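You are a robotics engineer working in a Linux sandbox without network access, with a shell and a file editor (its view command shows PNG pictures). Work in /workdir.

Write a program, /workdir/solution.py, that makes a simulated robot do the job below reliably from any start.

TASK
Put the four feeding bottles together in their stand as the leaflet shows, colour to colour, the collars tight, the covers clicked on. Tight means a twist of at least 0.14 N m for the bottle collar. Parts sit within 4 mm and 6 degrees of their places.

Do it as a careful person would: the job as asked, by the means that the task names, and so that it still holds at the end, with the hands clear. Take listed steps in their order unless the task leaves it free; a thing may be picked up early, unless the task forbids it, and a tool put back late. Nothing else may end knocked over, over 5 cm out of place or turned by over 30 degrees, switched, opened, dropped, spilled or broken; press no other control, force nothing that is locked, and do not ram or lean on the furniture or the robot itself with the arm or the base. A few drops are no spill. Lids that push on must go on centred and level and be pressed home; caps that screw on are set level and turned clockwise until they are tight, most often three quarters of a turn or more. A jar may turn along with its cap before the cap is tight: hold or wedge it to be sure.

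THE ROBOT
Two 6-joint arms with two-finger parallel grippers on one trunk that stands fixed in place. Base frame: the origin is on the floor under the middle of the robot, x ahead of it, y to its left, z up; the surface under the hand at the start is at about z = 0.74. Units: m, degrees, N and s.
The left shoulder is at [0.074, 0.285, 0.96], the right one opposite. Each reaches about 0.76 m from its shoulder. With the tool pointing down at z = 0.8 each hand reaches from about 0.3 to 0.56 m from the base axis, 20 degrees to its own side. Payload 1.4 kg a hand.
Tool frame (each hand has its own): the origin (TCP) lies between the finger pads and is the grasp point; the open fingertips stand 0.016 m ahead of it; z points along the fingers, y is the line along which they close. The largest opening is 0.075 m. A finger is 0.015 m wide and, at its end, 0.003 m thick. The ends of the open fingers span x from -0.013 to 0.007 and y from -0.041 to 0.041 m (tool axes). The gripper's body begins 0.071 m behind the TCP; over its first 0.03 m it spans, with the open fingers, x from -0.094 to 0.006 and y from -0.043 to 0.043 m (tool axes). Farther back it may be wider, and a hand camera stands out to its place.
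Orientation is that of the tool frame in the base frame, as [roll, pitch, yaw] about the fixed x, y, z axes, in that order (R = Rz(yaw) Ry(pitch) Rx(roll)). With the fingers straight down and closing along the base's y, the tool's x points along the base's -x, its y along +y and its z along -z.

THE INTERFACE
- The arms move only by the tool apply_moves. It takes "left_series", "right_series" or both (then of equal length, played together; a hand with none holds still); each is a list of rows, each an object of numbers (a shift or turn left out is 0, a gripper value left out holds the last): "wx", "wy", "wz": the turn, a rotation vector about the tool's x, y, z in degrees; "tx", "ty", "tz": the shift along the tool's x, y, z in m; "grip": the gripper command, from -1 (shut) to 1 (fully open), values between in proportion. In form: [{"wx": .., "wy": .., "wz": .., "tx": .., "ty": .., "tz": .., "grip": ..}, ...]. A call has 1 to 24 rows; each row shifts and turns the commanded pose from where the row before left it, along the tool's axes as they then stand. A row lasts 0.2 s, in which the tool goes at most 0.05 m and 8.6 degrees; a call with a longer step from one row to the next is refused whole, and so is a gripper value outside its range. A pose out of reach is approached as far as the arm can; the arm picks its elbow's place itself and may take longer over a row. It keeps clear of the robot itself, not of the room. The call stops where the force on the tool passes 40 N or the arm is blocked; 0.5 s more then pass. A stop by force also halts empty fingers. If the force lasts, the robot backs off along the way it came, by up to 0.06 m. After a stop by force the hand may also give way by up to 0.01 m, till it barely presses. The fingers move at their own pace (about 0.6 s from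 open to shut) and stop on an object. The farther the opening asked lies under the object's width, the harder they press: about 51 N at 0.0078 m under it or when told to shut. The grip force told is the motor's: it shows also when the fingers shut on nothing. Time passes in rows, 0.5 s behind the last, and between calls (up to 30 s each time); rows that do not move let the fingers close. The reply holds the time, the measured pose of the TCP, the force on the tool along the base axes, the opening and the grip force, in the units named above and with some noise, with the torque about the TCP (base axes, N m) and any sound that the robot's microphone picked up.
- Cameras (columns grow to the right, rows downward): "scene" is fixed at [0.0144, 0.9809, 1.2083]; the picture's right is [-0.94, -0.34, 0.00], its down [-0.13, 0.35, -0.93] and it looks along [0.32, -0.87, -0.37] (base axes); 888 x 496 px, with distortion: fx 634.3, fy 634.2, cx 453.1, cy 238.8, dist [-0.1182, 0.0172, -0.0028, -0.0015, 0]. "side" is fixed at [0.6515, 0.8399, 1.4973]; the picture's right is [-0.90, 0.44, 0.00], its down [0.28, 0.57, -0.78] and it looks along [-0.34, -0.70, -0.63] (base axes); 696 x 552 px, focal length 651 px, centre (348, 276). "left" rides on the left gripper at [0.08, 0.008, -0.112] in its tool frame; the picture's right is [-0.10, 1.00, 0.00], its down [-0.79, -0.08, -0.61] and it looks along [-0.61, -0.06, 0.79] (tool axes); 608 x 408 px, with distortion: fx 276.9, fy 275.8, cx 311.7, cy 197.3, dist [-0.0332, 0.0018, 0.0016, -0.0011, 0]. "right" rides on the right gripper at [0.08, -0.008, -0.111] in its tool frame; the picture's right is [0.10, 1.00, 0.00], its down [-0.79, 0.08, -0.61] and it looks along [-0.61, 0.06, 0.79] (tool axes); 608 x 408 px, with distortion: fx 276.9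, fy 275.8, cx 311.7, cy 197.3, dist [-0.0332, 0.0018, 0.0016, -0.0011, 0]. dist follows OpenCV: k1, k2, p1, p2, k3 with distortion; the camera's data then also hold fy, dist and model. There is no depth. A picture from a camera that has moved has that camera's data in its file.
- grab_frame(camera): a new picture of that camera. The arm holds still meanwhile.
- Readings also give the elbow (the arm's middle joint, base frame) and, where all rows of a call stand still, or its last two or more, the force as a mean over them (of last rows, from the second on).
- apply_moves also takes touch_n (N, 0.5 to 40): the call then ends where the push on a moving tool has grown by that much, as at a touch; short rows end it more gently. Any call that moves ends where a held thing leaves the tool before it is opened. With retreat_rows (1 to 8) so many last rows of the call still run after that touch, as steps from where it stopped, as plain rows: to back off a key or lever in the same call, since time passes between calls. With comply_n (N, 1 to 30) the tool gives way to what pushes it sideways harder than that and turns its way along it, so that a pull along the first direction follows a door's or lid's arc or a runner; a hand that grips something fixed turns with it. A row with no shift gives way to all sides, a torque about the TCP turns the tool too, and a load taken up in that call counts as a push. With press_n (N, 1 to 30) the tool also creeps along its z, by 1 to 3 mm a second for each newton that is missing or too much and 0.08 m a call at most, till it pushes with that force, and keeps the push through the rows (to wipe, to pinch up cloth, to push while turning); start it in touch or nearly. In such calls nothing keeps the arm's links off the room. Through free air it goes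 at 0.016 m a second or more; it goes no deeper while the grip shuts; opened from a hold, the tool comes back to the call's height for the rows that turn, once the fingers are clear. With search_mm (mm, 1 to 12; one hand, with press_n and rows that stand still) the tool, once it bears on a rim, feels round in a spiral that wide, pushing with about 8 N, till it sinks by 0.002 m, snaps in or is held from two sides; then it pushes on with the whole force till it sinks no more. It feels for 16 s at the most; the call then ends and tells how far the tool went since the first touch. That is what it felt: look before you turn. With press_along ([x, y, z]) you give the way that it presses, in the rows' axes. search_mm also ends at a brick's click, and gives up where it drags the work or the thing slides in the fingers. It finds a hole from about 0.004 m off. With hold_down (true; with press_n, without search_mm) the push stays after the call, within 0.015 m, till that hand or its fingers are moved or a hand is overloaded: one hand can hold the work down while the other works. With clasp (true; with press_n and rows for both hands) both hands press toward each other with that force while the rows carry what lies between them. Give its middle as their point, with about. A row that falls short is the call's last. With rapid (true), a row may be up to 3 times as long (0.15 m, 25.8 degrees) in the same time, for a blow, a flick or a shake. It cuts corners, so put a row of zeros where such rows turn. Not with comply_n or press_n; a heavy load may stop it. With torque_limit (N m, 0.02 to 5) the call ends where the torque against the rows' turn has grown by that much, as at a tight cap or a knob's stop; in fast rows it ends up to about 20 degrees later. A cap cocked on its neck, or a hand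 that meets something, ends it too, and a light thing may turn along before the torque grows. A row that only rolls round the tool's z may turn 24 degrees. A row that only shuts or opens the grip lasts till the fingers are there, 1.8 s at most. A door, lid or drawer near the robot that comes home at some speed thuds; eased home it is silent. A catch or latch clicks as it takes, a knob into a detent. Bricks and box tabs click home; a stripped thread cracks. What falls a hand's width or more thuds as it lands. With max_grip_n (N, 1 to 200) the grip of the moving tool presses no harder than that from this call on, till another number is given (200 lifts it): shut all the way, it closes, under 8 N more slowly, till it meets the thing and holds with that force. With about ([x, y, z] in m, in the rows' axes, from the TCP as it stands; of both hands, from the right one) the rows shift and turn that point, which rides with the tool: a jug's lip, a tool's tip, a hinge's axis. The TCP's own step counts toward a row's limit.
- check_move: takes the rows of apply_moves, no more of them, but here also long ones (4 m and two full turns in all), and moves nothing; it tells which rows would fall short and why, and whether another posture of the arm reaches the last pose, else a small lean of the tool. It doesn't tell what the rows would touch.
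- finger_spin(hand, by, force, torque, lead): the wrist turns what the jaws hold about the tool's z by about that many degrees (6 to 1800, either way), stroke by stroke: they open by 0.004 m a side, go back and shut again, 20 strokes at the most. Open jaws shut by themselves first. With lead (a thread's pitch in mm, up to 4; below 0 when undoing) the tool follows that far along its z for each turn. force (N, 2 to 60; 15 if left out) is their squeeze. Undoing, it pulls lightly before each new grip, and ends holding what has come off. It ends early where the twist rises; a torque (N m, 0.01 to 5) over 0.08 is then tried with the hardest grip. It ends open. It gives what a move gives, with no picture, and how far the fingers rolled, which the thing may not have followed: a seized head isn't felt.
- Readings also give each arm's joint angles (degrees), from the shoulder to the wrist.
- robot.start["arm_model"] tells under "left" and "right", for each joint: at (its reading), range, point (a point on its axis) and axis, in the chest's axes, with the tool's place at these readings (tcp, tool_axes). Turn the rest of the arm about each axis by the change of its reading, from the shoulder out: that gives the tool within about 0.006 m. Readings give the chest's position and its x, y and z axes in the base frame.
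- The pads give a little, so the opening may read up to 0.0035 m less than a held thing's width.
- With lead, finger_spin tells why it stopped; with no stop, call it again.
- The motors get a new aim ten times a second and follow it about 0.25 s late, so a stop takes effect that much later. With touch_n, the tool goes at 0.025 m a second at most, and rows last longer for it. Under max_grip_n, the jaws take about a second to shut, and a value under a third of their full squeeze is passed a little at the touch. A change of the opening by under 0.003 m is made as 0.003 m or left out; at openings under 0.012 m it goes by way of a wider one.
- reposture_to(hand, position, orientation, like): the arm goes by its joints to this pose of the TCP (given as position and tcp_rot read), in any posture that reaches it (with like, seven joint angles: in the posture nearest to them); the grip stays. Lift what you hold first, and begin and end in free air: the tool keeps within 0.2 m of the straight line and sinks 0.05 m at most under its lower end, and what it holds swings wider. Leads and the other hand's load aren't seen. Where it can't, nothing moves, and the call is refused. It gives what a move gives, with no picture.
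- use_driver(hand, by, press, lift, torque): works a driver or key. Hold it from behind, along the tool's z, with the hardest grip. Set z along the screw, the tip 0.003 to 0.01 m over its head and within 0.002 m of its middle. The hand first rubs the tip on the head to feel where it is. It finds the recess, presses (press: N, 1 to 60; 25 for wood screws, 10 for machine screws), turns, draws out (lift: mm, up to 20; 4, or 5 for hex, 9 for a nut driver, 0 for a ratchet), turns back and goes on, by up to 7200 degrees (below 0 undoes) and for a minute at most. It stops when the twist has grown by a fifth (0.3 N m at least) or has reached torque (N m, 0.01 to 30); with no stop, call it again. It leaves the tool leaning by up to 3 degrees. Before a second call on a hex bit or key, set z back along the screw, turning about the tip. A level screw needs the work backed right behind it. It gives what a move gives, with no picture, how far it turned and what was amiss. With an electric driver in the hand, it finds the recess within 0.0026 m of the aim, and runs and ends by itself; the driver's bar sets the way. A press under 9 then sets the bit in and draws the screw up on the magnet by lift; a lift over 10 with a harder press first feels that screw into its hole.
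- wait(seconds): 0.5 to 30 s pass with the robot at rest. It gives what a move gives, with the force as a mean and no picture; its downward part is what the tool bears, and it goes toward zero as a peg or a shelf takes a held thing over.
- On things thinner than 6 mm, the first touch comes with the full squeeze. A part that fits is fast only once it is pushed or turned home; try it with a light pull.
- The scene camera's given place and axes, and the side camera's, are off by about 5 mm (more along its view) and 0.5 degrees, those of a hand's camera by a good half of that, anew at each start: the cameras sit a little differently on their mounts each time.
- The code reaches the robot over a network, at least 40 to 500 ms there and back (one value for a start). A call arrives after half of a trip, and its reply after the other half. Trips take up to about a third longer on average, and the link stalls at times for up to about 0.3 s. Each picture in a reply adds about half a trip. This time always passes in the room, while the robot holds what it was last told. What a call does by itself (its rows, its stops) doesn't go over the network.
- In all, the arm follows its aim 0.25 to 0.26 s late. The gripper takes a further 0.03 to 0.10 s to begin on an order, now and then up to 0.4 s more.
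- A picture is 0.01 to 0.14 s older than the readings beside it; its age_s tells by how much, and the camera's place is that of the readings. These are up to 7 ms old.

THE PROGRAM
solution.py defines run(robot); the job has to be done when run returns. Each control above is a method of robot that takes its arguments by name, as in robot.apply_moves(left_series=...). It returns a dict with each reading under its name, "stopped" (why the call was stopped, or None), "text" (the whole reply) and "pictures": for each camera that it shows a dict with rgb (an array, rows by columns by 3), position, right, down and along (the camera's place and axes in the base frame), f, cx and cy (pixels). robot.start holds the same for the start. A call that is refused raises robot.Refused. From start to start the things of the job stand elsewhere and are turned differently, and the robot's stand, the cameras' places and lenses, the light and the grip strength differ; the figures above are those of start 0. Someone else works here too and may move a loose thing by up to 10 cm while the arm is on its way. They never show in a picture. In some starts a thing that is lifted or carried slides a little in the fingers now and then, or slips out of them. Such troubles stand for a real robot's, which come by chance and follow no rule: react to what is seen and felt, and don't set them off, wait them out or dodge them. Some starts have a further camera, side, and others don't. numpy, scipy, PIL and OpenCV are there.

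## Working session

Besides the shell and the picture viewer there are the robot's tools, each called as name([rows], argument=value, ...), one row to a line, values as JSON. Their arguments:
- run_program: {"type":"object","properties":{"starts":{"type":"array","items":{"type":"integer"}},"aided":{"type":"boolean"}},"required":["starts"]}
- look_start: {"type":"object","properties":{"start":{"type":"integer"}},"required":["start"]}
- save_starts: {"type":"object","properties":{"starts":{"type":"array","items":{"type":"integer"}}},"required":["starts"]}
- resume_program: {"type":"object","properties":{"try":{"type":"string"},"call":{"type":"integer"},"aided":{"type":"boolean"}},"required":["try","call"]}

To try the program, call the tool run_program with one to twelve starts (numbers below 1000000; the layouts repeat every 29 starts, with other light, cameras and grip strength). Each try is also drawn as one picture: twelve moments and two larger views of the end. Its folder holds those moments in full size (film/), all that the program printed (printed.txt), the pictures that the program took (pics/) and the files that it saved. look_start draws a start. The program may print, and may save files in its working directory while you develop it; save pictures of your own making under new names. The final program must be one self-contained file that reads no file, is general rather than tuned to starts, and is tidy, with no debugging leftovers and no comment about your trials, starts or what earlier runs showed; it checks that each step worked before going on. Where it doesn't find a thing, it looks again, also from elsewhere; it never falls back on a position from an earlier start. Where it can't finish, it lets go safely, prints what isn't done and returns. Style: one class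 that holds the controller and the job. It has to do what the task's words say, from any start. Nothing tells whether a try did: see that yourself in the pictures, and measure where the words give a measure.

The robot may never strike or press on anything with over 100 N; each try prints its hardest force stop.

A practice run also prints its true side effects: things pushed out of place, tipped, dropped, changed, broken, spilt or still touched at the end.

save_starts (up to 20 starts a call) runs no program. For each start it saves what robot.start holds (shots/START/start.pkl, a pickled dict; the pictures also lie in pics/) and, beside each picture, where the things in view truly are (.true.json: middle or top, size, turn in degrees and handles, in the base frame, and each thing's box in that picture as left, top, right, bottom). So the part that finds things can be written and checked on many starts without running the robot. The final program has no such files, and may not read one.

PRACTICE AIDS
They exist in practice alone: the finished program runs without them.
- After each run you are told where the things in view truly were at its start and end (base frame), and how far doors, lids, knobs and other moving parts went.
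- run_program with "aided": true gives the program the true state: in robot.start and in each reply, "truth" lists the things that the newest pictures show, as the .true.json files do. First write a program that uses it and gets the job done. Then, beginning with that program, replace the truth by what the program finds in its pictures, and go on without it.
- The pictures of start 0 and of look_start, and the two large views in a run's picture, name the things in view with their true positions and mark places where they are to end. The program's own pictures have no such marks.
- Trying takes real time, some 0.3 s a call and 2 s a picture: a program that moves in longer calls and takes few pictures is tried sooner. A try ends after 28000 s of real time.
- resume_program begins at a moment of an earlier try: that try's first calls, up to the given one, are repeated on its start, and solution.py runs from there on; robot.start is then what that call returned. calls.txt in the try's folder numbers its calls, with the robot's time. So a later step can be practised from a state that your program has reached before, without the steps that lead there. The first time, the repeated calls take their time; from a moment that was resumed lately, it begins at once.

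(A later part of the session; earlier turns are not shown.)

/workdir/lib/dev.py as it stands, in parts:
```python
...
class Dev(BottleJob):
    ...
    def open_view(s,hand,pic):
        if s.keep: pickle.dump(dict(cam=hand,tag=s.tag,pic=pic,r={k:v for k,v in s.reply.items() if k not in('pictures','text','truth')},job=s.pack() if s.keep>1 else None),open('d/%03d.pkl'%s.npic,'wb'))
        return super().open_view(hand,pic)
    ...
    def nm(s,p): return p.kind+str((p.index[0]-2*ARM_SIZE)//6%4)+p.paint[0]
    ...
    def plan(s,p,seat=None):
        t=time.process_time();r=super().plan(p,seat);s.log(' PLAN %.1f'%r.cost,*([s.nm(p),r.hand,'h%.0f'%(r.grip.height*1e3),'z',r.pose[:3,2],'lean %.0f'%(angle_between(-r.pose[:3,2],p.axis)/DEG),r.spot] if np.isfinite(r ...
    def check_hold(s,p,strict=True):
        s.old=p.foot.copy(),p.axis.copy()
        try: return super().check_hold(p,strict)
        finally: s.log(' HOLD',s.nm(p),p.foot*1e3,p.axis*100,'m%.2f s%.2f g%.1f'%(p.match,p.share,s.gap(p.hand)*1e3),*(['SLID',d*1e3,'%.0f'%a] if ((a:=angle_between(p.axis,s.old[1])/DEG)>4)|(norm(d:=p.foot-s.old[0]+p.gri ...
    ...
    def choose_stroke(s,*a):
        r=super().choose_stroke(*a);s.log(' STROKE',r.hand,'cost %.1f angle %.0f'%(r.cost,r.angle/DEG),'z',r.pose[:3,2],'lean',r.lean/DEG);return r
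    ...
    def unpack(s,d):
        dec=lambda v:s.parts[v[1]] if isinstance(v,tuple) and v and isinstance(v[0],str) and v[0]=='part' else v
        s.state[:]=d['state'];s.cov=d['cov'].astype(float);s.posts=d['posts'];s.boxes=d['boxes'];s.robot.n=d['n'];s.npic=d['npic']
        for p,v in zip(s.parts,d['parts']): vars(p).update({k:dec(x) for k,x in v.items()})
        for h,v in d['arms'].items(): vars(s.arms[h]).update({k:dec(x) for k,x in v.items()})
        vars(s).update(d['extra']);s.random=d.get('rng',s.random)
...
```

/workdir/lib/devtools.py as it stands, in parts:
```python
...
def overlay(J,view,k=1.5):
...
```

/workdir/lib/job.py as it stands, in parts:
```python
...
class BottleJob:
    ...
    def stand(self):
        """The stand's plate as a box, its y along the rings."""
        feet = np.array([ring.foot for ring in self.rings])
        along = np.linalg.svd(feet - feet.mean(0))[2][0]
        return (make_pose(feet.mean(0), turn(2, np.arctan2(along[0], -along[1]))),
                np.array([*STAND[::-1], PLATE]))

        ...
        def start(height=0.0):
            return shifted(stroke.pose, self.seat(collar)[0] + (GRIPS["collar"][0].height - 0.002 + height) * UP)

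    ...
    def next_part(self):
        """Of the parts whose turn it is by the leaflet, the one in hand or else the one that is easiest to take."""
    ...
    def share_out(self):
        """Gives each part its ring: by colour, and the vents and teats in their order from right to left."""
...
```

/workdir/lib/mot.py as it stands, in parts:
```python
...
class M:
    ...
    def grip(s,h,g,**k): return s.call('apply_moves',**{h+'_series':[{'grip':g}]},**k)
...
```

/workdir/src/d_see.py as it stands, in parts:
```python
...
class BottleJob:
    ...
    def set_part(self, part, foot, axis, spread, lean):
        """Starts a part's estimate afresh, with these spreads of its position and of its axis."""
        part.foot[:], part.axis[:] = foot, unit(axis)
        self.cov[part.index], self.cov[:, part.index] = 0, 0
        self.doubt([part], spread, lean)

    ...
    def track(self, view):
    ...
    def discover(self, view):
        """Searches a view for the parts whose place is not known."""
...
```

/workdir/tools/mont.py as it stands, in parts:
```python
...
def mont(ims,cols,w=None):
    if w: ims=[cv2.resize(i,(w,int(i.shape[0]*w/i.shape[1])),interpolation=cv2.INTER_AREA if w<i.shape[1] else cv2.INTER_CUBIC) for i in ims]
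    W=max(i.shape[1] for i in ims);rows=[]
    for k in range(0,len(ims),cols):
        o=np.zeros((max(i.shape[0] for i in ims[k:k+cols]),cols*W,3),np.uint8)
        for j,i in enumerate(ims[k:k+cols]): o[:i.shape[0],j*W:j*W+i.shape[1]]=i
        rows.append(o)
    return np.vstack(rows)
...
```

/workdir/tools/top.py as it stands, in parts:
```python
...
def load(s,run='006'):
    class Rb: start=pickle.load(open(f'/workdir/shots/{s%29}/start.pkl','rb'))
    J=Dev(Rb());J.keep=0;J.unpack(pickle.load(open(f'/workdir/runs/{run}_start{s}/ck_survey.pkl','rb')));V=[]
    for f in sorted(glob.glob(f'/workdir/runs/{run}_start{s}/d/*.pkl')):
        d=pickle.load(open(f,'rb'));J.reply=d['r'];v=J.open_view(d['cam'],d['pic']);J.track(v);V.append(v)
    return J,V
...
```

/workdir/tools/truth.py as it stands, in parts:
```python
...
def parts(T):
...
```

```bash
cd /workdir; cat lib/dev.py lib/devtools.py tools/full.py tools/idt.py tools/surv.py tools/lg.sh tools/col.py tools/mont.py tools/ed.py tools/build.sh
```

```text
from devtools import *
import time,traceback,re
class Wrap:
    def __init__(s,robot,n=0): s.r=robot;s.start=robot.start;s.n=n;s.f=open('log.txt','a');s.truth=None;s.t=0
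    def log(s,*a): print(*a,file=s.f,flush=True)
    def __getattr__(s,name):
        if name=='Refused': return s.r.Refused
        def f(**k):
            r=getattr(s.r,name)(**k);s.n+=1
            if r.get('truth'): s.truth=r['truth']
            if 'time_s' in r:
                s.t=r['time_s'];hs=[h for h in SIDE if h+'_series' in k or k.get('hand')==h] or list(SIDE)
                o=' '.join('%s=%s'%(a,len(b) if a.endswith('series') else np.round(b,4) if not isinstance(b,str) else b) for a,b in k.items())
                s.log('  #%d %.1f %s'%(s.n,s.t,o if name=='apply_moves' else name+' '+o),*['%s %s F%s T%s g%.1f/%.0f'%(r[h+'_position'],r[h+'_tcp_rot'],r[h+'_force'],r[h+'_torque'],r[h+'_finger_gap']*1e3,r[h+'_gripper_force']) for h in hs],
                   *[l for l in r['text'].split('\n') if not re.match('time_s|left_|right_|chest|truth|.*joints allow',l)],*([a+'='+str(b) for a,b in r.items() if not re.match('time_s|left_|right_|chest|truth|text|pictures|stopped|.*joints allow',a)]))
            return r
        return f
class Dev(BottleJob):
    keep=2;cap=2500;EXTRA=('surveyed','work_area','heard','eyes')
    def __init__(s,robot):
        super().__init__(Wrap(robot));s.npic=0;s.log=s.robot.log;os.makedirs('d',exist_ok=True);s.tag=''
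    def open_view(s,hand,pic):
        if s.keep: pickle.dump(dict(cam=hand,tag=s.tag,pic=pic,r={k:v for k,v in s.reply.items() if k not in('pictures','text','truth')},job=s.pack() if s.keep>1 else None),open('d/%03d.pkl'%s.npic,'wb'))
        return super().open_view(hand,pic)
    def look(s,hand):
        was=[p.lost for p in s.parts];v=super().look(hand);cv2.imwrite('d/%03d.jpg'%s.npic,overlay(s,v,2)[:620],[1,85])
        s.log('  look %d #%d %s'%(s.npic,s.robot.n,hand),' '.join('%s%s%d'%(p.kind[:3],p.paint[0],p.match*100) for p in s.parts if p.known and p.shown>=8),*['%s:%s%s'%('LOST' if p.lost else 'FOUND',s.nm(p),np.round(p.foot*1e3)) for p,w in zip(s.parts,was) if w!=p.lost and s.surveyed]);s.npic+=1;return v
    def nm(s,p): return p.kind+str((p.index[0]-2*ARM_SIZE)//6%4)+p.paint[0]
    def advance(s,p):
        if s.robot.t>s.cap: raise SystemError('cap')
        s.nstep=getattr(s,'nstep',0)+1;s.save('%d'%s.robot.n);s.log('STEP',s.nm(p),'ring',p.ring.paint,'setbacks',p.setbacks,'t %.0f cpu %.0f'%(s.robot.t,time.process_time()),p.foot*1e3,p.axis)
        try: super().advance(p)
        except Exception as e: s.log('TROUBLE',s.nm(p),repr(e),[f.name for f in traceback.extract_tb(e.__traceback__)][2:]);raise
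    def plan(s,p,seat=None):
        t=time.process_time();r=super().plan(p,seat);s.log(' PLAN %.1f'%r.cost,*([s.nm(p),r.hand,'h%.0f'%(r.grip.height*1e3),'z',r.pose[:3,2],'lean %.0f'%(angle_between(-r.pose[:3,2],p.axis)/DEG),r.spot] if np.isfinite(r.cost) else []),'cpu %.1f'%(time.process_time()-t));return r
    def check_hold(s,p,strict=True):
        s.old=p.foot.copy(),p.axis.copy()
        try: return super().check_hold(p,strict)
        finally: s.log(' HOLD',s.nm(p),p.foot*1e3,p.axis*100,'m%.2f s%.2f g%.1f'%(p.match,p.share,s.gap(p.hand)*1e3),*(['SLID',d*1e3,'%.0f'%a] if ((a:=angle_between(p.axis,s.old[1])/DEG)>4)|(norm(d:=p.foot-s.old[0]+p.grip.height*(p.axis-s.old[1]))>.0025) else []))
    def let_go(s,h):
        p=s.arms[h].held
        if p and p.ring: f,a=s.where(p);s.log(' LETGO',s.nm(p),(f-s.seat(p)[0])*1e3 if p.kind=='bottle' or s.stack(p.ring) else f*1e3,a*100)
        super().let_go(h)
    def verify(s,p,fresh=False):
        try: super().verify(p,fresh)
        finally: s.log(' VERIFY',s.nm(p),(p.foot+HANDLING[p.kind].rim*(p.axis-s.seat(p)[1])-s.seat(p)[0])*1e3,p.axis*100,'m%.2f s%.2f'%(p.match,p.share))
    def choose_stroke(s,*a):
        r=super().choose_stroke(*a);s.log(' STROKE',r.hand,'cost %.1f angle %.0f'%(r.cost,r.angle/DEG),'z',r.pose[:3,2],'lean',r.lean/DEG);return r
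    def film(s,tag,cams=('side',)):
        for c in cams:
            if c in s.robot.start['pictures'] or 1:
                try: r=s.robot.grab_frame(camera=c)
                except Exception: continue
                cv2.imwrite('d/%s_%s.jpg'%(tag,c),np.asarray(r['pictures'][c]['rgb'])[...,::-1])
    def pack(s):
        ix=lambda p:None if p is None else [q is p for q in s.parts].index(True)
        enc=lambda v:('part',ix(v)) if any(v is q for q in s.parts) else v
        return dict(state=s.state.copy(),cov=s.cov.astype(np.float32),parts=[{k:enc(v) for k,v in vars(p).items() if k not in('foot','axis')} for p in s.parts],
            arms={h:{k:enc(v) for k,v in vars(a).items() if k!='state'} for h,a in s.arms.items()},posts=s.posts,boxes=s.boxes,n=s.robot.n,npic=s.npic,
            extra={k:getattr(s,k) for k in getattr(s,'EXTRA',()) if hasattr(s,k)})
    def unpack(s,d):
        dec=lambda v:s.parts[v[1]] if isinstance(v,tuple) and v and isinstance(v[0],str) and v[0]=='part' else v
        s.state[:]=d['state'];s.cov=d['cov'].astype(float);s.posts=d['posts'];s.boxes=d['boxes'];s.robot.n=d['n'];s.npic=d['npic']
        for p,v in zip(s.parts,d['parts']): vars(p).update({k:dec(x) for k,x in v.items()})
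        for h,v in d['arms'].items(): vars(s.arms[h]).update({k:dec(x) for k,x in v.items()})
        vars(s).update(d['extra']);s.random=d.get('rng',s.random)
    def save(s,name):
        d=s.pack();d['cov']=s.cov.copy();d['rng']=s.random;pickle.dump(d,open('ck_%s.pkl'%name,'wb'));s.log('CHECKPOINT',name,s.robot.n)
    def get(s,kind,paint=None,near=None):
        c=[p for p in s.parts if p.kind==kind and p.known and paint in(None,p.paint)]
        return c[0] if near is None else min(c,key=lambda p:norm((p.foot+p.axis*PROFILES[kind][-1,1]/2)[:2]-near))
def guarded(J,f):
    try: f()
    except BaseException:
        J.log(traceback.format_exc());J.save('crash');raise
def startno(): return int(re.search(r'start(\d+)',os.getcwd()).group(1))
def resumed(robot,path):
    import copy
    st=pickle.load(open('/workdir/shots/%d/start.pkl'%(startno()%29),'rb'));real=robot.start
    class R:
        start=st;Refused=robot.Refused
        def __getattr__(s,n): return getattr(robot,n)
    J=Dev(R());J.unpack(pickle.load(open(path,'rb')));J.reply=real
    if 'time_s' not in real: J.call('wait',seconds=0.5)
    if not all('aim' in a for a in pickle.load(open(path,'rb'))['arms'].values()):
        for h in SIDE: J.arms[h].aim=read_pose(J.reply,h)
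    return J
import os
os.environ.setdefault('OPENBLAS_NUM_THREADS','1')
from job import *
import pickle,json,glob
cv2.setNumThreads(1)
np.set_printoptions(suppress=True,linewidth=200,precision=2)
KN={'feeding bottle':'bottle','vent tube':'vent','latex teat':'teat','bottle collar':'collar','teat cover':'cover','bottle stand':'stand'}
def things(s):
    T={}
    for f in sorted(glob.glob(f'/workdir/shots/{s%29}/pics/*.true.json')):
        for t in json.load(open(f))['things']: T[(t['name'],tuple(t['centre']))]=t
    return list(T.values())
def overlay(J,view,k=1.5):
    im=cv2.resize(np.clip(view.rgb,0,255).astype(np.uint8)[...,::-1],None,fx=k,fy=k,interpolation=cv2.INTER_CUBIC)
    cs,_=cv2.findContours(view.covered.astype(np.uint8),cv2.RETR_EXTERNAL,cv2.CHAIN_APPROX_SIMPLE)
    cv2.polylines(im,[(c*k).astype(np.int32) for c in cs],True,(120,120,0),1)
    for p in J.parts:
        if p.known and not p.lost and p.hand in(None,view.hand):
            l,sh=J.visible_outline(view,p)
            col=(0,255,0) if p.match>.6 else (0,0,255)
            for u in l.pixels: cv2.circle(im,tuple(np.round((u+.5)*k-.5).astype(int)),1 if k>1.6 else 0,col,-1)
            if len(l.pixels)>4: cv2.putText(im,'%s%d'%(p.kind[:3],p.match*100),tuple((l.pixels.mean(0)*k).astype(int)-[18,0]),0,.4,(255,255,255),1)
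    return im
def compare(J,T):
    """estimated centres against the truth, after a rigid fit in the plane"""
    A=[];B=[];names=[];miss=[]
    for t in T:
        k=KN.get(t['name'])
        c=[p for p in J.parts if p.kind==k and p.known]
        if not c: continue
        m=[p.foot+p.axis*PROFILES[k][-1,1]/2 for p in c];i=np.argmin(norm(np.array(m)-t['centre']))
        if norm(m[i]-t['centre'])>.035: miss.append(k);continue
        A.append(m[i]);B.append(t['centre']);names.append(k)
    A=np.array(A);B=np.array(B);a=(A-A.mean(0))[:,:2]@[1,1j];b=(B-B.mean(0))[:,:2]@[1,1j];r=(b*a.conj()).sum();r/=abs(r)
    e=np.abs(a*r-b)*1e3
    return 'shift %s turn %.2f err %s'%((B.mean(0)-A.mean(0))*1e3,np.angle(r)/DEG,' '.join('%s%.1f'%(n[0],v) for n,v in zip(names,e)))+' miss %s'%miss
def armtext(J,h):
    s=J.arms[h].state;sd=np.sqrt(np.diag(J.cov))[J.arms[h].index]
    return '%s base %s %s off %s give %s mount %s %s sd mount %s off %s'%(h,s[0:3]*1e3,s[3:6]/DEG,s[OFFSET]/DEG,s[GIVE],s[MOUNT_SHIFT]*1e3,s[MOUNT_TURN]/DEG,sd[MOUNT_SHIFT]*1e3,sd[OFFSET]/DEG)
import sys;sys.path.insert(0,'/workdir/lib')
from dev import *
def run(robot):
    J=Dev(robot)
    guarded(J,J.run);J.log('END t %.0f cpu %.0f pics %d calls %d'%(J.robot.t,time.process_time(),J.npic,J.robot.n),'not done',[J.nm(p) for p in J.parts[4:] if not p.done])
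"""idt.py run start frame... : replays up to each frame and prints what identify sees there"""
import sys;sys.path.insert(0,'/workdir/lib');sys.path.insert(0,'/workdir/tools')
from dev import *
from mont import mont
os.chdir('/tmp')
run,s=sys.argv[1],int(sys.argv[2]);want=list(map(int,sys.argv[3:]))
class Rb: start=pickle.load(open(f'/workdir/shots/{s%29}/start.pkl','rb'))
class D(Dev):
    talk=False
    def identify(s,view,missing,centre,size,mask):
        if s.talk: print('  blob',missing[0].paint,centre,size)
        return super().identify(view,missing,centre,size,mask)
    def fit_edges(s,view,parts,*a):
        f0=parts[0].foot.copy() if parts else 0;r=super().fit_edges(view,parts,*a)
        if s.talk and len(parts)==1 and not any(parts[0] is q for q in s.parts):
            p=parts[0];print('     ',p.kind,f0*1e3,p.foot*1e3,p.axis,'m%.2f s%.2f sup%d shown%d'%(p.match,p.share,p.support,p.shown))
        return r
J=D(Rb());J.keep=0
for k,f in enumerate(sorted(glob.glob(f'/workdir/runs/{run}_start{s}/d/*.pkl'))[:max(want)+1]):
    d=pickle.load(open(f,'rb'));J.reply=d['r'];J.talk=k in want
    if J.talk: print('frame',k)
    v=J.open_view(d['cam'],d['pic']);J.track(v);J.discover(v)
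import sys;sys.path.insert(0,'/workdir/tools')
from edges import *
from multiprocessing import Pool
def one(s):
    M={};first={}
    for k,J,v in frames(sys.argv[1],s,23):
        for p in J.parts:
            if p.known and p.share>.6 and p.shown>25: M.setdefault(p.kind,[]).append(p.match)
    return '%d missing %s %s\n    %s'%(s,[(p.kind,p.paint,p.known) for p in J.parts if p.lost],' '.join('%s %d:%d/%d'%(k[:3],len(m),*np.percentile(m,[5,50])*100) for k,m in M.items()),compare(J,things(s)))
for r in Pool(2).map(one,list(map(int,sys.argv[2:]))): print(r)
#!/bin/bash
# short log: lg.sh run [from] [to]
sed -E 's/(left|right)_series/\1/g; s/, /,/g; s/ +/ /g; s/max_grip_n/G/' /workdir/runs/$1/log.txt | sed -n "${2:-1},${3:-\$}p" | cut -c1-${W:-230}
"""col.py run_start from to : one line per call of the screwing, short"""
import sys,re
L=open(f'/workdir/runs/{sys.argv[1]}/log.txt').read().split('\n')[int(sys.argv[2])-1:int(sys.argv[3])]
for l in L:
    m=re.match(r'  #(\d+) ([\d.]+) (\w)\w+_series=(\d+)(.*?) \[(.*?)\] \[(.*?)\] F\[(.*?)\] T\[(.*?)\] g(\S+)(.*)',l)
    if m:
        if len(sys.argv)>4 and 'torque_limit' not in l and 'stop' not in l: continue
        p=[round(float(x)*1e3) for x in m[6].split(',')];r=[round(float(x)) for x in m[7].split(',')];F=[round(float(x)) for x in m[8].split(',')]
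        print('#'+m[1],m[2],m[3]+m[4],'TL'*('torque_limit' in m[5]),*p,'|',*r,'|F',*F,'|Tz',m[9].split(',')[2],'g'+m[10],re.sub('the commanded.*','',m[11])[:70])
    elif not l.startswith('  #'): print(re.sub(' +',' ',l)[:130])
import sys,cv2,numpy as np
def mont(ims,cols,w=None):
    if w: ims=[cv2.resize(i,(w,int(i.shape[0]*w/i.shape[1])),interpolation=cv2.INTER_AREA if w<i.shape[1] else cv2.INTER_CUBIC) for i in ims]
    W=max(i.shape[1] for i in ims);rows=[]
    for k in range(0,len(ims),cols):
        o=np.zeros((max(i.shape[0] for i in ims[k:k+cols]),cols*W,3),np.uint8)
        for j,i in enumerate(ims[k:k+cols]): o[:i.shape[0],j*W:j*W+i.shape[1]]=i
        rows.append(o)
    return np.vstack(rows)
if __name__=='__main__':
    # mont.py out cols width [crop=x0,y0,x1,y1] files
    out,cols,w=sys.argv[1],int(sys.argv[2]),int(sys.argv[3]);ims=[];c=None
    for f in sys.argv[4:]:
        if f.startswith('crop='): c=list(map(int,f[5:].split(','))) if f[5:] else None;continue
        i=cv2.imread(f)
        if c: i=i[c[1]:c[3],c[0]:c[2]]
        i=mont([i],1,w);t=f[-14:-4];cv2.putText(i,t,(4,14),0,0.45,(0,0,0),3);cv2.putText(i,t,(4,14),0,0.45,(0,255,255),1);ims.append(i)
    cv2.imwrite(out,mont(ims,cols))
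def sub(f,a,b,n=1):
    f='/workdir/'+f; s=open(f).read(); assert a in s,(f,a); open(f,'w').write(s.replace(a,b) if n==0 else s.replace(a,b,n))
#!/bin/bash
cat /workdir/src/[a-z]_*.py > /workdir/lib/job.py
```

```bash
cd /workdir; ls runs/024_start0 | head -50; grep -vE "^  #" runs/024_start0/log.txt | sed -n 24,75p | cut -c1-220; cat tools/edges.py
```

```text
calls.txt
ck_104.pkl
ck_132.pkl
ck_159.pkl
ck_218.pkl
ck_277.pkl
ck_303.pkl
ck_329.pkl
ck_355.pkl
ck_377.pkl
ck_402.pkl
ck_429.pkl
ck_447.pkl
ck_468.pkl
ck_496.pkl
ck_522.pkl
ck_613.pkl
ck_64.pkl
ck_754.pkl
ck_864.pkl
ck_88.pkl
ck_905.pkl
ck_934.pkl
ck_962.pkl
ck_964.pkl
ck_966.pkl
ck_968.pkl
ck_970.pkl
ck_972.pkl
ck_974.pkl
ck_976.pkl
ck_978.pkl
ck_980.pkl
ck_982.pkl
ck_984.pkl
ck_986.pkl
ck_988.pkl
ck_990.pkl
ck_992.pkl
d
film
film.png
log.txt
pics
printed.txt
solution.py
  look 23 #50 right rinp100 rinb98 riny89 ring93 venp78 venp87 venp83 teay100 coly100
  look 24 #52 right rinp96 rinb84 colp98 colb100 covp92 covg67
  look 25 #55 left rinp97 rinb89 riny95 ring100 venp100 venp100 venp100 teay100 coly100 colg98 covy81 covg97
  look 26 #57 left ring93 botp94 botb79 boty89 botg96 venp90
  look 27 #59 left rinp100 rinb82 ring100 botp100 botb84 boty100 botg96 venp95 venp68 venp46 teay84 colg98
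  look 28 #62 right rinp96 teay100 colp100 colb100 covp95 covb86 covy100 covg73
  look 29 #64 right rinb83 riny90 ring100 botp96 botb97 botg97 venp94 venp77 FOUND:vent3p[311. 304. 750.]
CHECKPOINT 64 64
STEP bottle3g ring green setbacks 0 t 115 cpu 16 [582.55 323.62 739.98] [0. 0. 1.]
 PLAN 1.7 left z [ 0.42  0.07 -0.91] lean 25 None cpu 0.4
  look 30 #68 left botg98
  look 31 #71 left botg98
  look 32 #76 left botg100
 HOLD bottle3g [39.05  0.26 84.04] [-42.78  -0.05 -90.39] m1.00 s0.77 g48.9
  look 33 #78 left rinp100 rinb90 riny98 ring84 botg88 covg77
 HOLD bottle3g [38.53  0.29 84.22] [-42.23  -0.06 -90.65] m0.89 s0.66 g48.9
  look 34 #81 left rinp100 rinb91 riny95 ring67 botg88 covg72
 HOLD bottle3g [38.55  0.34 83.7 ] [-42.01  -0.03 -90.75] m0.89 s0.63 g48.9
 LETGO bottle3g [-0.54 -0.02  0.92] [  0.32   0.15 100.  ]
  look 35 #88 left rinp100 rinb90 riny93 ring66 botg91 covg76
 VERIFY bottle3g [ 0.33 -0.27  0.11] [  0.08   0.   100.  ] m0.92 s0.68
CHECKPOINT 88 88
STEP bottle1b ring blue setbacks 0 t 148 cpu 18 [269.31 363.5  740.04] [0. 0. 1.]
 PLAN 1.8 left z [ 0.32 -0.38 -0.87] lean 30 None cpu 0.4
  look 36 #91 left riny100 ring93 botp97 botb97 botg97 venp72 venp87 venp100 venp72 teay100
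  look 37 #94 left rinb72 riny100 ring87 botp97 botb96 botg88 venp64 venp93 venp61 teay87
  look 38 #99 left botp98 botb95 venp65 venp46 venp100 venp87 teay100
 HOLD bottle1b [44.1   0.93 80.24] [-50.71  -0.81 -86.18] m0.95 s0.77 g49.1
TROUBLE bottle1b RuntimeError('the left arm was stopped: stopped in row 21 (left hand): the held thing left the tool; the commanded pose is now the measured one') ['bring', 'put', 'travel', 'go']
 LETGO bottle1b [ 2.89  3.06 53.35] [ -0.5   -0.17 100.  ]
CHECKPOINT 104 104
STEP bottle2y ring yellow setbacks 0 t 173 cpu 20 [330.34 536.78 740.  ] [0. 0. 1.]
 PLAN 1.6 left z [ 0.26  0.22 -0.94] lean 20 None cpu 0.3
  look 39 #107 left botp97 boty83
  look 40 #110 left botp96 boty89
  look 41 #115 left botp96 boty95
 HOLD bottle2y [29.5  -0.05 86.89] [-34.19   0.3  -93.97] m0.96 s0.75 g48.1
  look 42 #117 left rinp100 rinb100 riny98 boty97 venp77 teay29 teay80 teay83 coly85 colg88 covb65 covy100
 HOLD bottle2y [29.12 -0.04 87.11] [-33.86   0.28 -94.09] m0.98 s0.65 g48.1
  look 43 #121 left rinp100 rinb100 riny92 boty98 venp87 teay18 teay74 teay80 colb37 coly89 colg84 covb63 covy100
 HOLD bottle2y [29.09  0.01 87.05] [-33.83   0.21 -94.1 ] m0.98 s0.58 g48.1
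 LETGO bottle2y [ 0.62 -0.03  0.35] [ -0.24  -0.31 100.  ]
  look 44 #132 left rinp36 rinb94 riny96 boty80 venp83 teay18 teay85 teay83 colb64 coly90 colg81 covy100 covg80
 VERIFY bottle2y [-0.28 -0.31  0.14] [ -0.32   0.12 100.  ] m0.81 s0.68
CHECKPOINT 132 132
STEP bottle0p ring pink setbacks 0 t 208 cpu 22 [379.13 399.41 739.98] [0. 0. 1.]
 PLAN 1.8 left z [ 0.6   0.22 -0.77] lean 40 None cpu 0.4
  look 45 #135 left ring91 botp97 botg96
  look 46 #138 left ring90 botp94
  look 47 #143 left botp98
 HOLD bottle0p [57.28  0.46 71.39] [-65.17  -0.29 -75.85] m0.98 s0.78 g48.9
  look 48 #145 left rinp100 botp99 teay82 colp100 colb76 covp98 covb42 covy84 covg76
"""helpers: replay a run up to a frame; draw the edge search for a part"""
import sys;sys.path.insert(0,'/workdir/lib');sys.path.insert(0,'/workdir/tools')
from dev import *
from mont import mont
os.chdir('/tmp')
def edge_im(J,v,p,k=5,half=60):
    line,sh=J.visible_outline(v,p);off,w=find_edges(v,line,p.paint,2);close=(w>0)&(np.abs(off)<1.2)
    c=project(v,J.middle(v,p)).astype(int);x0,y0=np.clip(c-half,0,v.size-2*half);out=[]
    for src in (np.clip(v.rgb,0,255).astype(np.uint8)[...,::-1],cv2.cvtColor((v.paint[p.paint]*255).astype(np.uint8),8)):
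        im=cv2.resize(src[y0:y0+2*half,x0:x0+2*half],None,fx=k,fy=k,interpolation=cv2.INTER_CUBIC)
        for u,ww,cl,pa in zip(line.pixels,w,close,line.painted):
            cv2.circle(im,tuple(np.round((u-[x0,y0]+.5)*k-.5).astype(int)),3 if pa else 1,(0,255,0) if cl else (0,160,255) if ww>0 else (0,0,255),-1)
        out.append(im)
    return out
def frames(run,s,last):
    class Rb: start=pickle.load(open(f'/workdir/shots/{s%29}/start.pkl','rb'))
    J=Dev(Rb());J.keep=0
    for k,f in enumerate(sorted(glob.glob(f'/workdir/runs/{run}_start{s}/d/*.pkl'))[:last+1]):
        d=pickle.load(open(f,'rb'));J.reply=d['r'];v=J.open_view(d['cam'],d['pic']);J.track(v);J.discover(v);yield k,J,v
```

```bash
cd /workdir; cat > /tmp/t1.py <<'E'
import sys;sys.path.insert(0,'/workdir/lib');sys.path.insert(0,'/workdir/tools')
from dev import *
from mont import mont
import time
os.chdir('/tmp')
class Rb: start=pickle.load(open('/workdir/shots/0/start.pkl','rb'))
class D(Dev):
    talk=True
    def identify(s,view,missing,centre,size,mask):
        t=time.process_time();r=super().identify(view,missing,centre,size,mask)
        print('  blob',missing[0].paint,centre,size,r,'cpu %.1f'%(time.process_time()-t));return r
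    def best_fit(s,view,g,sp):
        r=super().best_fit(view,g,sp)
        print('     n',len(g),'top %.2f'%max(x.score for x in g),r and (r.kind,r.foot*1e3,r.axis,'m%.2f s%.2f sup%d shown%d'%(r.match,r.share,r.support,r.shown)))
        return r
J=D(Rb());J.keep=0;J.unpack(pickle.load(open('/workdir/runs/024_start0/ck_159.pkl','rb')));J.surveyed=True
for p in J.parts:
    if p.lost: print('lost',J.nm(p),p.foot)
ims=[]
for k in range(J.npic,J.npic+22):
    d=pickle.load(open('/workdir/runs/024_start0/d/%03d.pkl'%k,'rb'));J.reply=d['r'];print('frame',k)
    v=J.open_view(d['cam'],d['pic']);J.track(v);J.discover(v)
    b=J.parts[5];print('   ',J.nm(b),b.lost,b.sightings,(b.foot+.062*b.axis)*1e3,b.axis,'m%.2f s%.2f'%(b.match,b.share))
    ims.append(overlay(J,v,1))
cv2.imwrite('/workdir/v/a.jpg',mont(ims[:12],3,560))
E
python3 /tmp/t1.py
```

```text
lost bottle1b [ 0.49 -0.03  0.74]
frame 51
    bottle1b True 0 [492.01 -28.93 802.  ] [-0.01 -0.    1.  ] m0.00 s0.00
frame 52
    bottle1b True 0 [492.01 -28.93 802.  ] [-0.01 -0.    1.  ] m0.00 s0.00
frame 53
     n 28 top 0.26 None
     n 368 top 0.13 None
  blob blue [480.91 116.8 ] 15 False cpu 0.9
    bottle1b True 0 [492.01 -28.93 802.  ] [-0.01 -0.    1.  ] m0.00 s0.00
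frame 54
     n 28 top 0.35 None
     n 368 top 0.46 None
  blob blue [213.92 153.59] 24 False cpu 1.1
    bottle1b True 0 [492.01 -28.93 802.  ] [-0.01 -0.    1.  ] m0.00 s0.00
frame 55
    bottle1b True 0 [492.01 -28.93 802.  ] [-0.01 -0.    1.  ] m0.00 s0.00
frame 56
    bottle1b True 0 [492.01 -28.93 802.  ] [-0.01 -0.    1.  ] m0.00 s0.00
frame 57
     n 28 top 0.45 None
     n 368 top 0.63 ('bottle', array([506.78, -48.59, 807.02]), array([ 0.65, -0.65, -0.4 ]), 'm0.69 s0.60 sup59 shown49')
  blob blue [461.37  74.87] 66 False cpu 1.7
    bottle1b True 0 [492.01 -28.93 802.  ] [-0.01 -0.    1.  ] m0.00 s0.00
frame 58
    bottle1b True 0 [492.01 -28.93 802.  ] [-0.01 -0.    1.  ] m0.00 s0.00
frame 59
    bottle1b True 0 [492.01 -28.93 802.  ] [-0.01 -0.    1.  ] m0.00 s0.00
frame 60
     n 28 top 0.37 None
     n 368 top 0.65 ('bottle', array([508.06, -47.47, 804.33]), array([ 0.65, -0.65, -0.39]), 'm0.65 s0.73 sup22 shown37')
  blob blue [120.67 190.51] 32 False cpu 1.4
    bottle1b True 0 [492.01 -28.93 802.  ] [-0.01 -0.    1.  ] m0.00 s0.00
frame 61
    bottle1b True 0 [492.01 -28.93 802.  ] [-0.01 -0.    1.  ] m0.00 s0.00
frame 62
    bottle1b True 0 [492.01 -28.93 802.  ] [-0.01 -0.    1.  ] m0.00 s0.00
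frame 63
     n 28 top 0.44 ('bottle', array([ 485.81, -127.76,  765.52]), array([0.89, 0.45, 0.07]), 'm0.65 s0.50 sup1 shown26')
     n 368 top 0.67 ('bottle', array([505.25, -50.64, 807.84]), array([ 0.65, -0.65, -0.4 ]), 'm0.82 s0.55 sup49 shown28')
  blob blue [505.18 201.8 ] 33 False cpu 1.5
    bottle1b True 0 [492.01 -28.93 802.  ] [-0.01 -0.    1.  ] m0.00 s0.00
frame 64
     n 28 top 0.35 None
     n 368 top 0.54 None
  blob blue [598.81  80.2 ] 23 False cpu 1.0
     n 28 top 0.36 None
     n 368 top 0.46 ('bottle', array([508.02, -47.31, 804.11]), array([ 0.65, -0.65, -0.4 ]), 'm0.82 s0.43 sup43 shown22')
  blob blue [598.66 107.17] 23 False cpu 1.1
    bottle1b True 0 [492.01 -28.93 802.  ] [-0.01 -0.    1.  ] m0.00 s0.00
frame 65
    bottle1b True 0 [492.01 -28.93 802.  ] [-0.01 -0.    1.  ] m0.00 s0.00
frame 66
    bottle1b True 0 [492.01 -28.93 802.  ] [-0.01 -0.    1.  ] m0.00 s0.00
frame 67
    bottle1b True 0 [492.01 -28.93 802.  ] [-0.01 -0.    1.  ] m0.00 s0.00
frame 68
    bottle1b True 0 [492.01 -28.93 802.  ] [-0.01 -0.    1.  ] m0.00 s0.00
frame 69
    bottle1b True 0 [492.01 -28.93 802.  ] [-0.01 -0.    1.  ] m0.00 s0.00
frame 70
    bottle1b True 0 [492.01 -28.93 802.  ] [-0.01 -0.    1.  ] m0.00 s0.00
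frame 71
    bottle1b True 0 [492.01 -28.93 802.  ] [-0.01 -0.    1.  ] m0.00 s0.00
frame 72
    bottle1b True 0 [492.01 -28.93 802.  ] [-0.01 -0.    1.  ] m0.00 s0.00
```

```bash
cd /workdir; grep -vE "^  #" runs/024_start22/log.txt | grep -nE "look (5[3-9]|6[0-2]) |HOLD vent|TROUBLE|CHECK" | head -40 | cut -c1-200
```

```text
25:CHECKPOINT 50 50
39:CHECKPOINT 75 75
53:CHECKPOINT 99 99
67:CHECKPOINT 123 123
81:CHECKPOINT 146 146
87: HOLD vent3p [67.53  1.1  73.47] [-72.01  -1.3  -69.37] m0.97 s0.81 g31.9
89: HOLD vent3p [67.82  1.13 73.19] [-72.86  -1.38 -68.48] m0.91 s0.80 g31.9
91: HOLD vent3p [68.3   1.12 73.48] [-73.92  -1.43 -67.34] m0.68 s0.45 g31.9
93:  look 53 #171 left riny100 ring100 botp100 botb83 boty92 botg96 venp95 covp84 covy100 covg100
95:CHECKPOINT 171 171
98:  look 54 #175 right rinp100 rinb100 riny97 ring100 botp96 botb88 boty95 venp82 venp81 teay90 colp98 colb100 colg99 covg92
99:  look 55 #178 right rinp100 rinb100 riny97 ring100 botp97 boty100 venp80 venp75 teay81 teay100 colp93 colb100 colg98 covg84
100:  look 56 #183 right rinp100 rinb100 riny100 ring100 botp100 botb100 boty100 botg100 venp83 venp57 teay80 colp100 colb100 colg99 covg76
101: HOLD vent1p [-81.39  -0.98  40.6 ] [ 93.37   1.31 -35.79] m0.58 s0.74 g31.9
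102:  look 57 #185 right riny100 botp92 botb86 venp88 venp61 venp96 teay86 teay97 teay53 covp85
103: HOLD vent1p [-81.99  -0.43  39.46] [ 94.13   0.83 -33.76] m0.61 s0.75 g31.9
104:  look 58 #188 right ring91 botp100 botb81 botg100 venp87 venp2 venp26 venp95 teay100 teay100 teay77 covp83 covy100 LOST:vent2p[154. 301. 733.]
105:  look 59 #189 right ring100 botp100 botb78 botg100 venp86 venp0 venp26 venp95 teay100 teay100 teay81 covp84 covy100
106: HOLD vent1p [-82.    -0.35  39.24] [ 94.11   0.84 -33.81] m0.00 s0.31 g31.9
107:TROUBLE vent1p RuntimeError('it does not show in the fingers') ['bring', 'put', 'check_hold', 'check_hold']
108:  look 60 #195 right ring100 venp61 venp100 colb98 coly89 covg91
109: HOLD vent1p [-81.39   0.73  52.2 ] [ 88.79  -0.22 -45.99] m1.00 s0.74 g31.9
110:  look 61 #197 right ring100 venp52 venp100 colb98 coly98 covg85
111: HOLD vent1p [-81.32   0.73  52.37] [ 88.69  -0.24 -46.2 ] m1.00 s0.73 g31.9
112:  look 62 #201 right ring100 venp57 venp100 colb100 coly92 covg85
113: HOLD vent1p [-81.34   0.75  52.35] [ 88.67  -0.27 -46.23] m1.00 s0.73 g31.9
116:CHECKPOINT 210 210
144:TROUBLE vent2p RuntimeError('it is nowhere to be seen') []
145:CHECKPOINT 267 267
151: HOLD vent0p [-82.86   0.73  40.34] [ 93.71  -0.77 -34.91] m0.92 s0.72 g32.1
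153: HOLD vent0p [-83.44   0.96  40.12] [ 94.09  -1.03 -33.84] m0.56 s0.76 g32.1
155: HOLD vent0p [-83.58   1.11  39.63] [ 94.25  -1.16 -33.4 ] m0.68 s0.33 g32.1
159:CHECKPOINT 295 295
165: HOLD vent1p [77.18  0.82 60.42] [-82.46  -0.47 -56.57] m0.99 s0.76 g32.1
167: HOLD vent1p [77.08  0.81 60.24] [-82.88  -0.45 -55.95] m0.86 s0.76 g32.1
169: HOLD vent1p [77.27  0.83 60.36] [-83.25  -0.44 -55.4 ] m0.83 s0.46 g32.1
173:CHECKPOINT 321 321
186:CHECKPOINT 344 344
199:CHECKPOINT 368 368
212:CHECKPOINT 392 392
```

```bash
cd /workdir; cat > /tmp/t2.py <<'E'
import sys;sys.path.insert(0,'/workdir/lib');sys.path.insert(0,'/workdir/tools')
from dev import *
from mont import mont
import time
os.chdir('/tmp')
class Rb: start=pickle.load(open('/workdir/shots/22/start.pkl','rb'))
J=Dev(Rb());J.keep=0;J.unpack(pickle.load(open('/workdir/runs/024_start22/ck_171.pkl','rb')));J.surveyed=True
J.log=print
p=J.parts[9];print(J.nm(p))
ims=[]
def load(k):
    d=pickle.load(open('/workdir/runs/024_start22/d/%03d.pkl'%k,'rb'));J.reply=d['r'];return d
for k in (54,55):
    d=load(k);v=J.open_view(d['cam'],d['pic']);J.track(v);J.discover(v)
p.hand='right';J.arms['right'].held=p;p.grip=GRIPS['vent'][0]
J.set_part(p,np.array([-81.39,-.98,40.6])/1e3,np.array([93.37,1.31,-35.79]),.001,.01)
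for k in (56,57,58,60):
    d=load(k)
    J.robot.r.grab_frame=lambda camera:dict(pictures={camera:d['pic']})
    old=J.reply
    t=time.process_time();print(J.check_hold(p,False),'cpu %.1f'%(time.process_time()-t))
    ims.append(cv2.imread('d/%03d.jpg'%(J.npic-1))[200:620,300:900]);v=J.open_view(d['cam'],d['pic']);ims.append(overlay(J,v,2)[200:620,300:900])
cv2.imwrite('/workdir/v/a.jpg',mont(ims,4,450))
E
python3 /tmp/t2.py
```

```text
vent1p
  look 54 #172 right rinp100 rinb100 riny100 ring100 botp100 botb100 boty100 botg100 venp83 venp58 teay81 colp100 colb100 colg99 covg76
 HOLD vent1p [-79.95  -1.27  42.76] [ 92.01   1.7  -39.13] m0.58 s0.74 g31.9
0.002611603529778051 cpu 0.9
  look 55 #173 right riny100 botp92 botb92 venp86 venp65 venp96 teay97 teay92 teay48 covp85
 HOLD vent1p [-80.45  -0.26  42.4 ] [ 92.44   0.89 -38.14] m0.66 s0.74 g31.9
0.0011791092638527324 cpu 1.1
  look 56 #174 right ring91 botp100 botb81 botg100 venp86 venp5 venp26 venp95 teay100 teay100 teay73 covp83 covy60 LOST:vent2p[154. 301. 733.]
 HOLD vent1p [-85.7    0.32  48.82] [ 91.39   0.63 -40.6 ] m0.80 s0.27 g31.9 SLID [-6.19  0.35  4.21] 2
0.008314097604741407 cpu 6.0
  look 57 #175 right ring100 venp64 venp100 colb98 coly89 covg91
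 HOLD vent1p [-82.07   0.57  52.96] [ 88.9    0.22 -45.79] m1.00 s0.75 g31.9
0.005509282898091625 cpu 0.9
```

View /workdir/v/a.jpg

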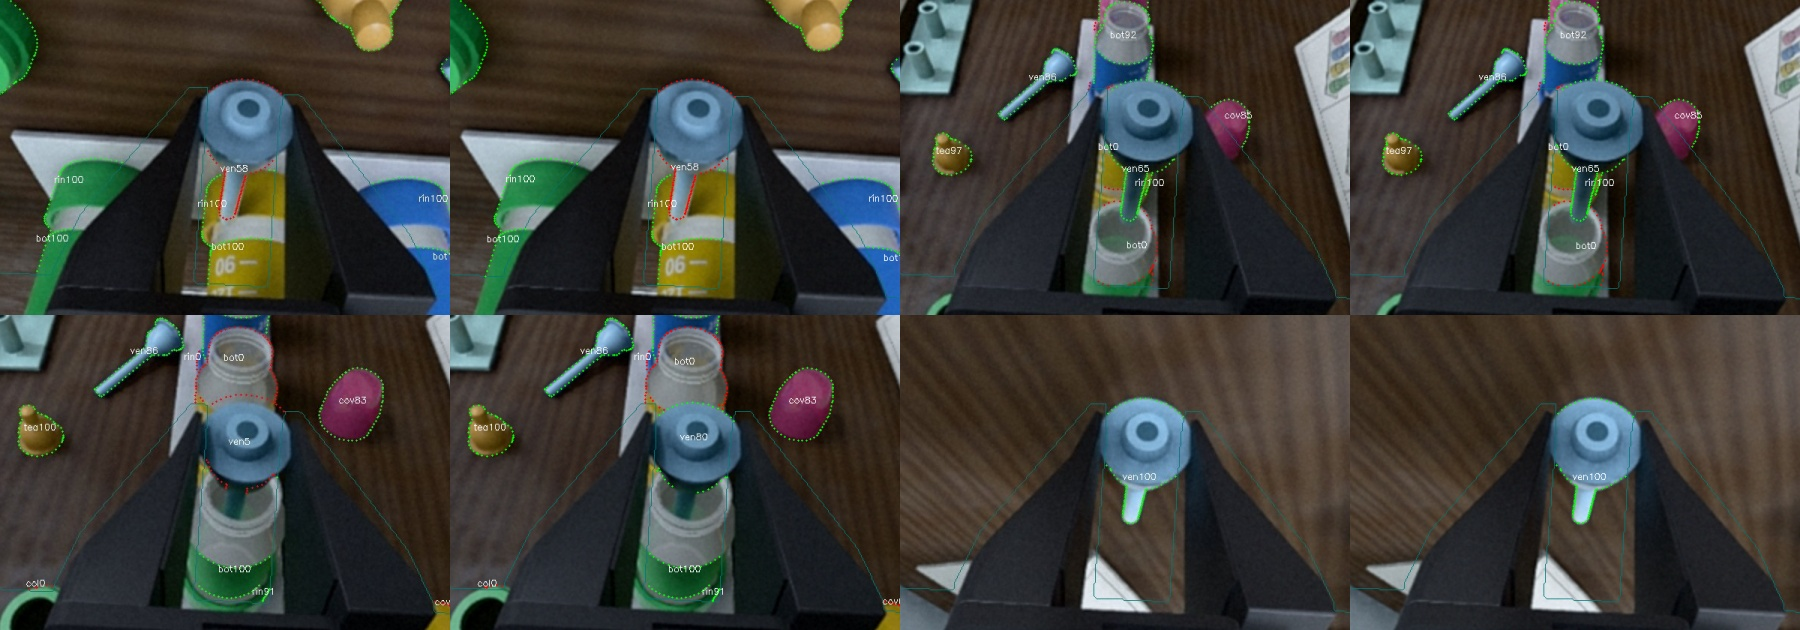

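```bash
cd /workdir; cat > /tmp/t3.py <<'E'
import sys;sys.path.insert(0,'/workdir/lib');sys.path.insert(0,'/workdir/tools')
from dev import *
import time
os.chdir('/tmp')
class Rb: start=pickle.load(open('/workdir/shots/22/start.pkl','rb'))
J=Dev(Rb());J.keep=0;J.unpack(pickle.load(open('/workdir/runs/024_start22/ck_171.pkl','rb')));J.surveyed=True
J.log=print
for p in J.parts[8:12]:
    print(J.nm(p),p.foot*1e3,p.axis,p.fitted)
    if not p.fitted: J.plan(p,J.seat(p)[0])
print(J.boxes,J.work_area)
E
python3 /tmp/t3.py
cat > tools/dry.py <<'E'
"""dry.py run starts : plans every part from the survey's checkpoint"""
import sys;sys.path.insert(0,'/workdir/lib');sys.path.insert(0,'/workdir/tools')
from dev import *
from multiprocessing import Pool
os.chdir('/tmp')
def one(s):
    class Rb: start=pickle.load(open('/workdir/shots/%d/start.pkl'%(s%29),'rb'))
    J=Dev(Rb());J.keep=0;J.log=lambda *a:None
    f=sorted(glob.glob(f'/workdir/runs/{sys.argv[1]}_start{s}/ck_*.pkl'),key=os.path.getmtime)[0]
    J.unpack(pickle.load(open(f,'rb')));J.surveyed=True
    feet=np.array([p.foot for p in J.parts if p.known]);J.work_area=feet.min(0)+.04,feet.max(0)
    J.share_out();out=[];t=time.process_time()
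    while p:=J.next_part():
        if p.lost: p.setbacks=99;out.append(J.nm(p)+':LOST');continue
        seat=J.seat(p)[0];r=J.plan(p,seat);o='%s:%.1f'%(p.kind[:3],r.cost)
        if r.cost<np.inf and r.spot:
            J.set_part(p,*r.spot,.001,.01);r2=J.plan(p,seat);o+='(h%.0f>%.1f%s)'%(r.grip.height*1e3,r2.cost,'!'*(r2.cost==np.inf or r2.spot is not None))
        J.set_part(p,seat,UP,.001,.01);p.fitted=p.done=True
        if p.kind=='collar':
            pose=J.stand()[0];inward=pose[:3,1]*np.sign(pose[:3,1]@(pose[:3,3]-p.ring.foot))
            for a in ((11,[0*inward],210*DEG),(15,[4*inward,-4*inward],70*DEG)):
                try: k=J.choose_stroke(p,*a);o+='[%s%.1f/%.0f]'%(k.hand[0],k.cost,k.angle/DEG)
                except RuntimeError: o+='[NONE]'
        out.append(o)
    return '%d cpu %.0f '%(s,time.process_time()-t)+' '.join(out)
for r in Pool(2).imap(one,list(map(int,sys.argv[2:]))): print(r,flush=True)
E
ls -d runs/023*; timeout 560 python3 tools/dry.py 023 $(ls -d runs/023* | sed 's/.*start//')
```

```text
vent0p [325.35  64.48 744.08] [0.63 0.77 0.14] False
 PLAN 5.6 vent0p left h90 z [-0.01 -0.27 -0.96] lean 70 None cpu 0.7
vent1p [413.74 -23.71 752.05] [-1.    0.02  0.05] False
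 PLAN 5.2 vent1p right h90 z [ 0.29 -0.01 -0.96] lean 70 None cpu 0.7
vent2p [153.42 301.33 733.1 ] [ 0.78 -0.52  0.35] False
 PLAN inf cpu 0.6
vent3p [441.98 172.01 782.62] [-0.01  0.01  1.  ] True
{'robot': (array([[1. , 0. , 0. , 0. ],
       [0. , 1. , 0. , 0. ],
       [0. , 0. , 1. , 0.8],
       [0. , 0. , 0. , 1. ]]), array([0.17, 0.44, 0.06])), 'rack': (array([[ 1.  , -0.05,  0.  ,  0.23],
       [ 0.05,  1.  ,  0.  ,  0.2 ],
       [ 0.  ,  0.  ,  1.  ,  0.74],
       [ 0.  ,  0.  ,  0.  ,  1.  ]]), array([0.03, 0.12, 0.01])), 'leaflet': (array([[ 0.87,  0.  ,  0.5 ,  0.77],
       [ 0.  ,  1.  ,  0.  , -0.01],
       [-0.5 ,  0.  ,  0.87,  0.86],
       [ 0.  ,  0.  ,  0.  ,  1.  ]]), array([0.04, 0.21, 0.17]))} (array([ 0.19, -0.36,  0.77]), array([0.66, 0.56, 0.75]))
runs/023_start0
runs/023_start1
runs/023_start12
runs/023_start22
runs/023_start25
runs/023_start26
runs/023_start5
runs/023_start6
runs/023_start7
runs/023_start8
0 cpu 18 bottle1b:LOST bot:1.4 bot:1.6 bot:1.8 ven:4.6 ven:6.5(h90>3.7) ven:7.0(h90>3.7) tea:2.6 tea:2.7 tea:2.6 col:2.5[r6.6/150][r5.7/70] col:2.7[l6.1/180][l6.1/70] col:2.8[l7.4/140][l6.0/70] cov:2.5 cov:3.0 cov:2.8
1 cpu 17 bot:1.6 bot:2.0 bot:1.7 bot:2.2 vent3p:LOST ven:3.6 ven:inf ven:inf tea:2.7 tea:3.0 tea:2.5 col:2.5[r6.5/160][r6.0/70] col:2.7[l5.7/210][l5.9/70] col:2.6[r5.1/210][r5.5/70] cov:2.6 cov:2.5 cov:2.4
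12 cpu 22 bot:1.6 bot:2.4 bot:1.6 bot:1.6 ven:4.0 ven:6.2(h90>3.6) ven:3.6 ven:3.6 tea:2.9 tea:3.1 tea:2.8 tea:2.7 col:3.0[r9.4/100][r9.1/50] col:2.7[r8.1/120][r6.8/70] col:2.8[l8.8/110][l7.8/70] col:2.6[l7.5/130][l6.9/70] cov:2.5 cov:2.6 cov:4.8 cov:3.1
22 cpu 26 bot:1.4 bot:1.5 bot:1.9 bot:1.5 ven:4.6 ven:5.1 ven:5.5 ven:inf tea:2.5 tea:2.8 tea:2.9 tea:3.2 col:2.8[l5.5/210][l5.9/70] col:2.5[r7.1/130][r6.3/70] col:2.9[l5.3/200][l5.7/70] col:2.5[r5.6/210][r5.9/70] cov:2.4 cov:2.5 cov:2.8 cov:2.7
25 cpu 26 bot:1.4 bot:1.5 bot:1.5 bot:2.0 ven:3.6 ven:3.8 ven:6.3(h90>3.6) ven:6.1 tea:2.6 tea:2.6 tea:2.7 tea:2.6 col:2.5[r5.9/190][r6.0/70] col:2.6[l5.4/210][l5.9/70] col:2.8[l5.2/210][l5.7/70] col:3.1[r5.3/200][r5.8/70] cov:2.5 cov:2.4 cov:2.8 cov:2.7
26 cpu 23 bot:1.6 bot:2.3 bot:1.4 bot:1.5 ven:3.5 ven:4.2 ven:inf ven:8.9(h80>3.9) tea:2.6 tea:2.7 tea:3.1 tea:3.1 col:2.6[r6.8/150][r6.5/70] col:2.8[l5.4/210][l6.0/70] col:2.6[r7.5/130][r6.6/70] col:2.5[r6.9/150][r6.4/70] cov:2.5 cov:2.7 cov:2.6 cov:2.7
5 cpu 20 bot:1.4 bot:1.7 bot:3.4 bot:1.7 ven:4.8 ven:3.8 ven:3.5 ven:3.7 tea:2.8 tea:2.6 tea:2.6 tea:2.7 col:2.6[r6.6/160][r6.0/70] col:2.9[l7.2/140][l6.4/70] col:3.5[r7.1/140][r6.3/70] col:4.5[r8.0/120][r7.4/70] cov:2.5 cov:2.6 cov:2.7 cov:2.6
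6 cpu 22 bot:1.9 bot:1.6 bot:1.7 bot:2.3 ven:3.6 ven:3.6 ven:3.9 ven:3.6 tea:3.5 tea:2.8 tea:4.5 tea:3.4 col:3.4[l12.9/70][NONE] col:3.2[r11.2/90][NONE] col:3.1[l9.1/100][l8.2/60] col:6.7(h11>2.8)[l9.7/100][l10.5/40] cov:4.8(h20>2.6) cov:5.0(h20>2.7) cov:3.1 cov:3.4
7 cpu 28 bot:1.9 bot:1.4 bot:1.8 bot:1.5 ven:6.1(h90>3.6) ven:3.5 ven:4.0 ven:11.0(h58>3.6) tea:2.7 tea:2.5 tea:2.7 tea:2.8 col:2.5[r5.9/190][r6.2/70] col:2.4[r5.3/200][r5.8/70] col:3.1[l6.3/190][l6.1/70] col:2.6[r7.6/130][r7.4/70] cov:2.5 cov:2.6 cov:2.4 cov:2.5
8 cpu 19 bot:1.7 bot:1.8 bot:1.4 bot:1.7 ven:3.6 ven:3.9 ven:7.1(h90>4.2) ven:inf tea:2.7 tea:2.7 tea:2.8 tea:inf col:2.7[r7.9/130][r6.7/70] col:3.0[r9.5/110][r9.1/50] col:7.9(h11>2.7)[l7.3/130][l6.3/70] col:inf[l8.2/110][l6.9/70] cov:5.5(h20>3.0) cov:2.9 cov:2.5 cov:inf
```

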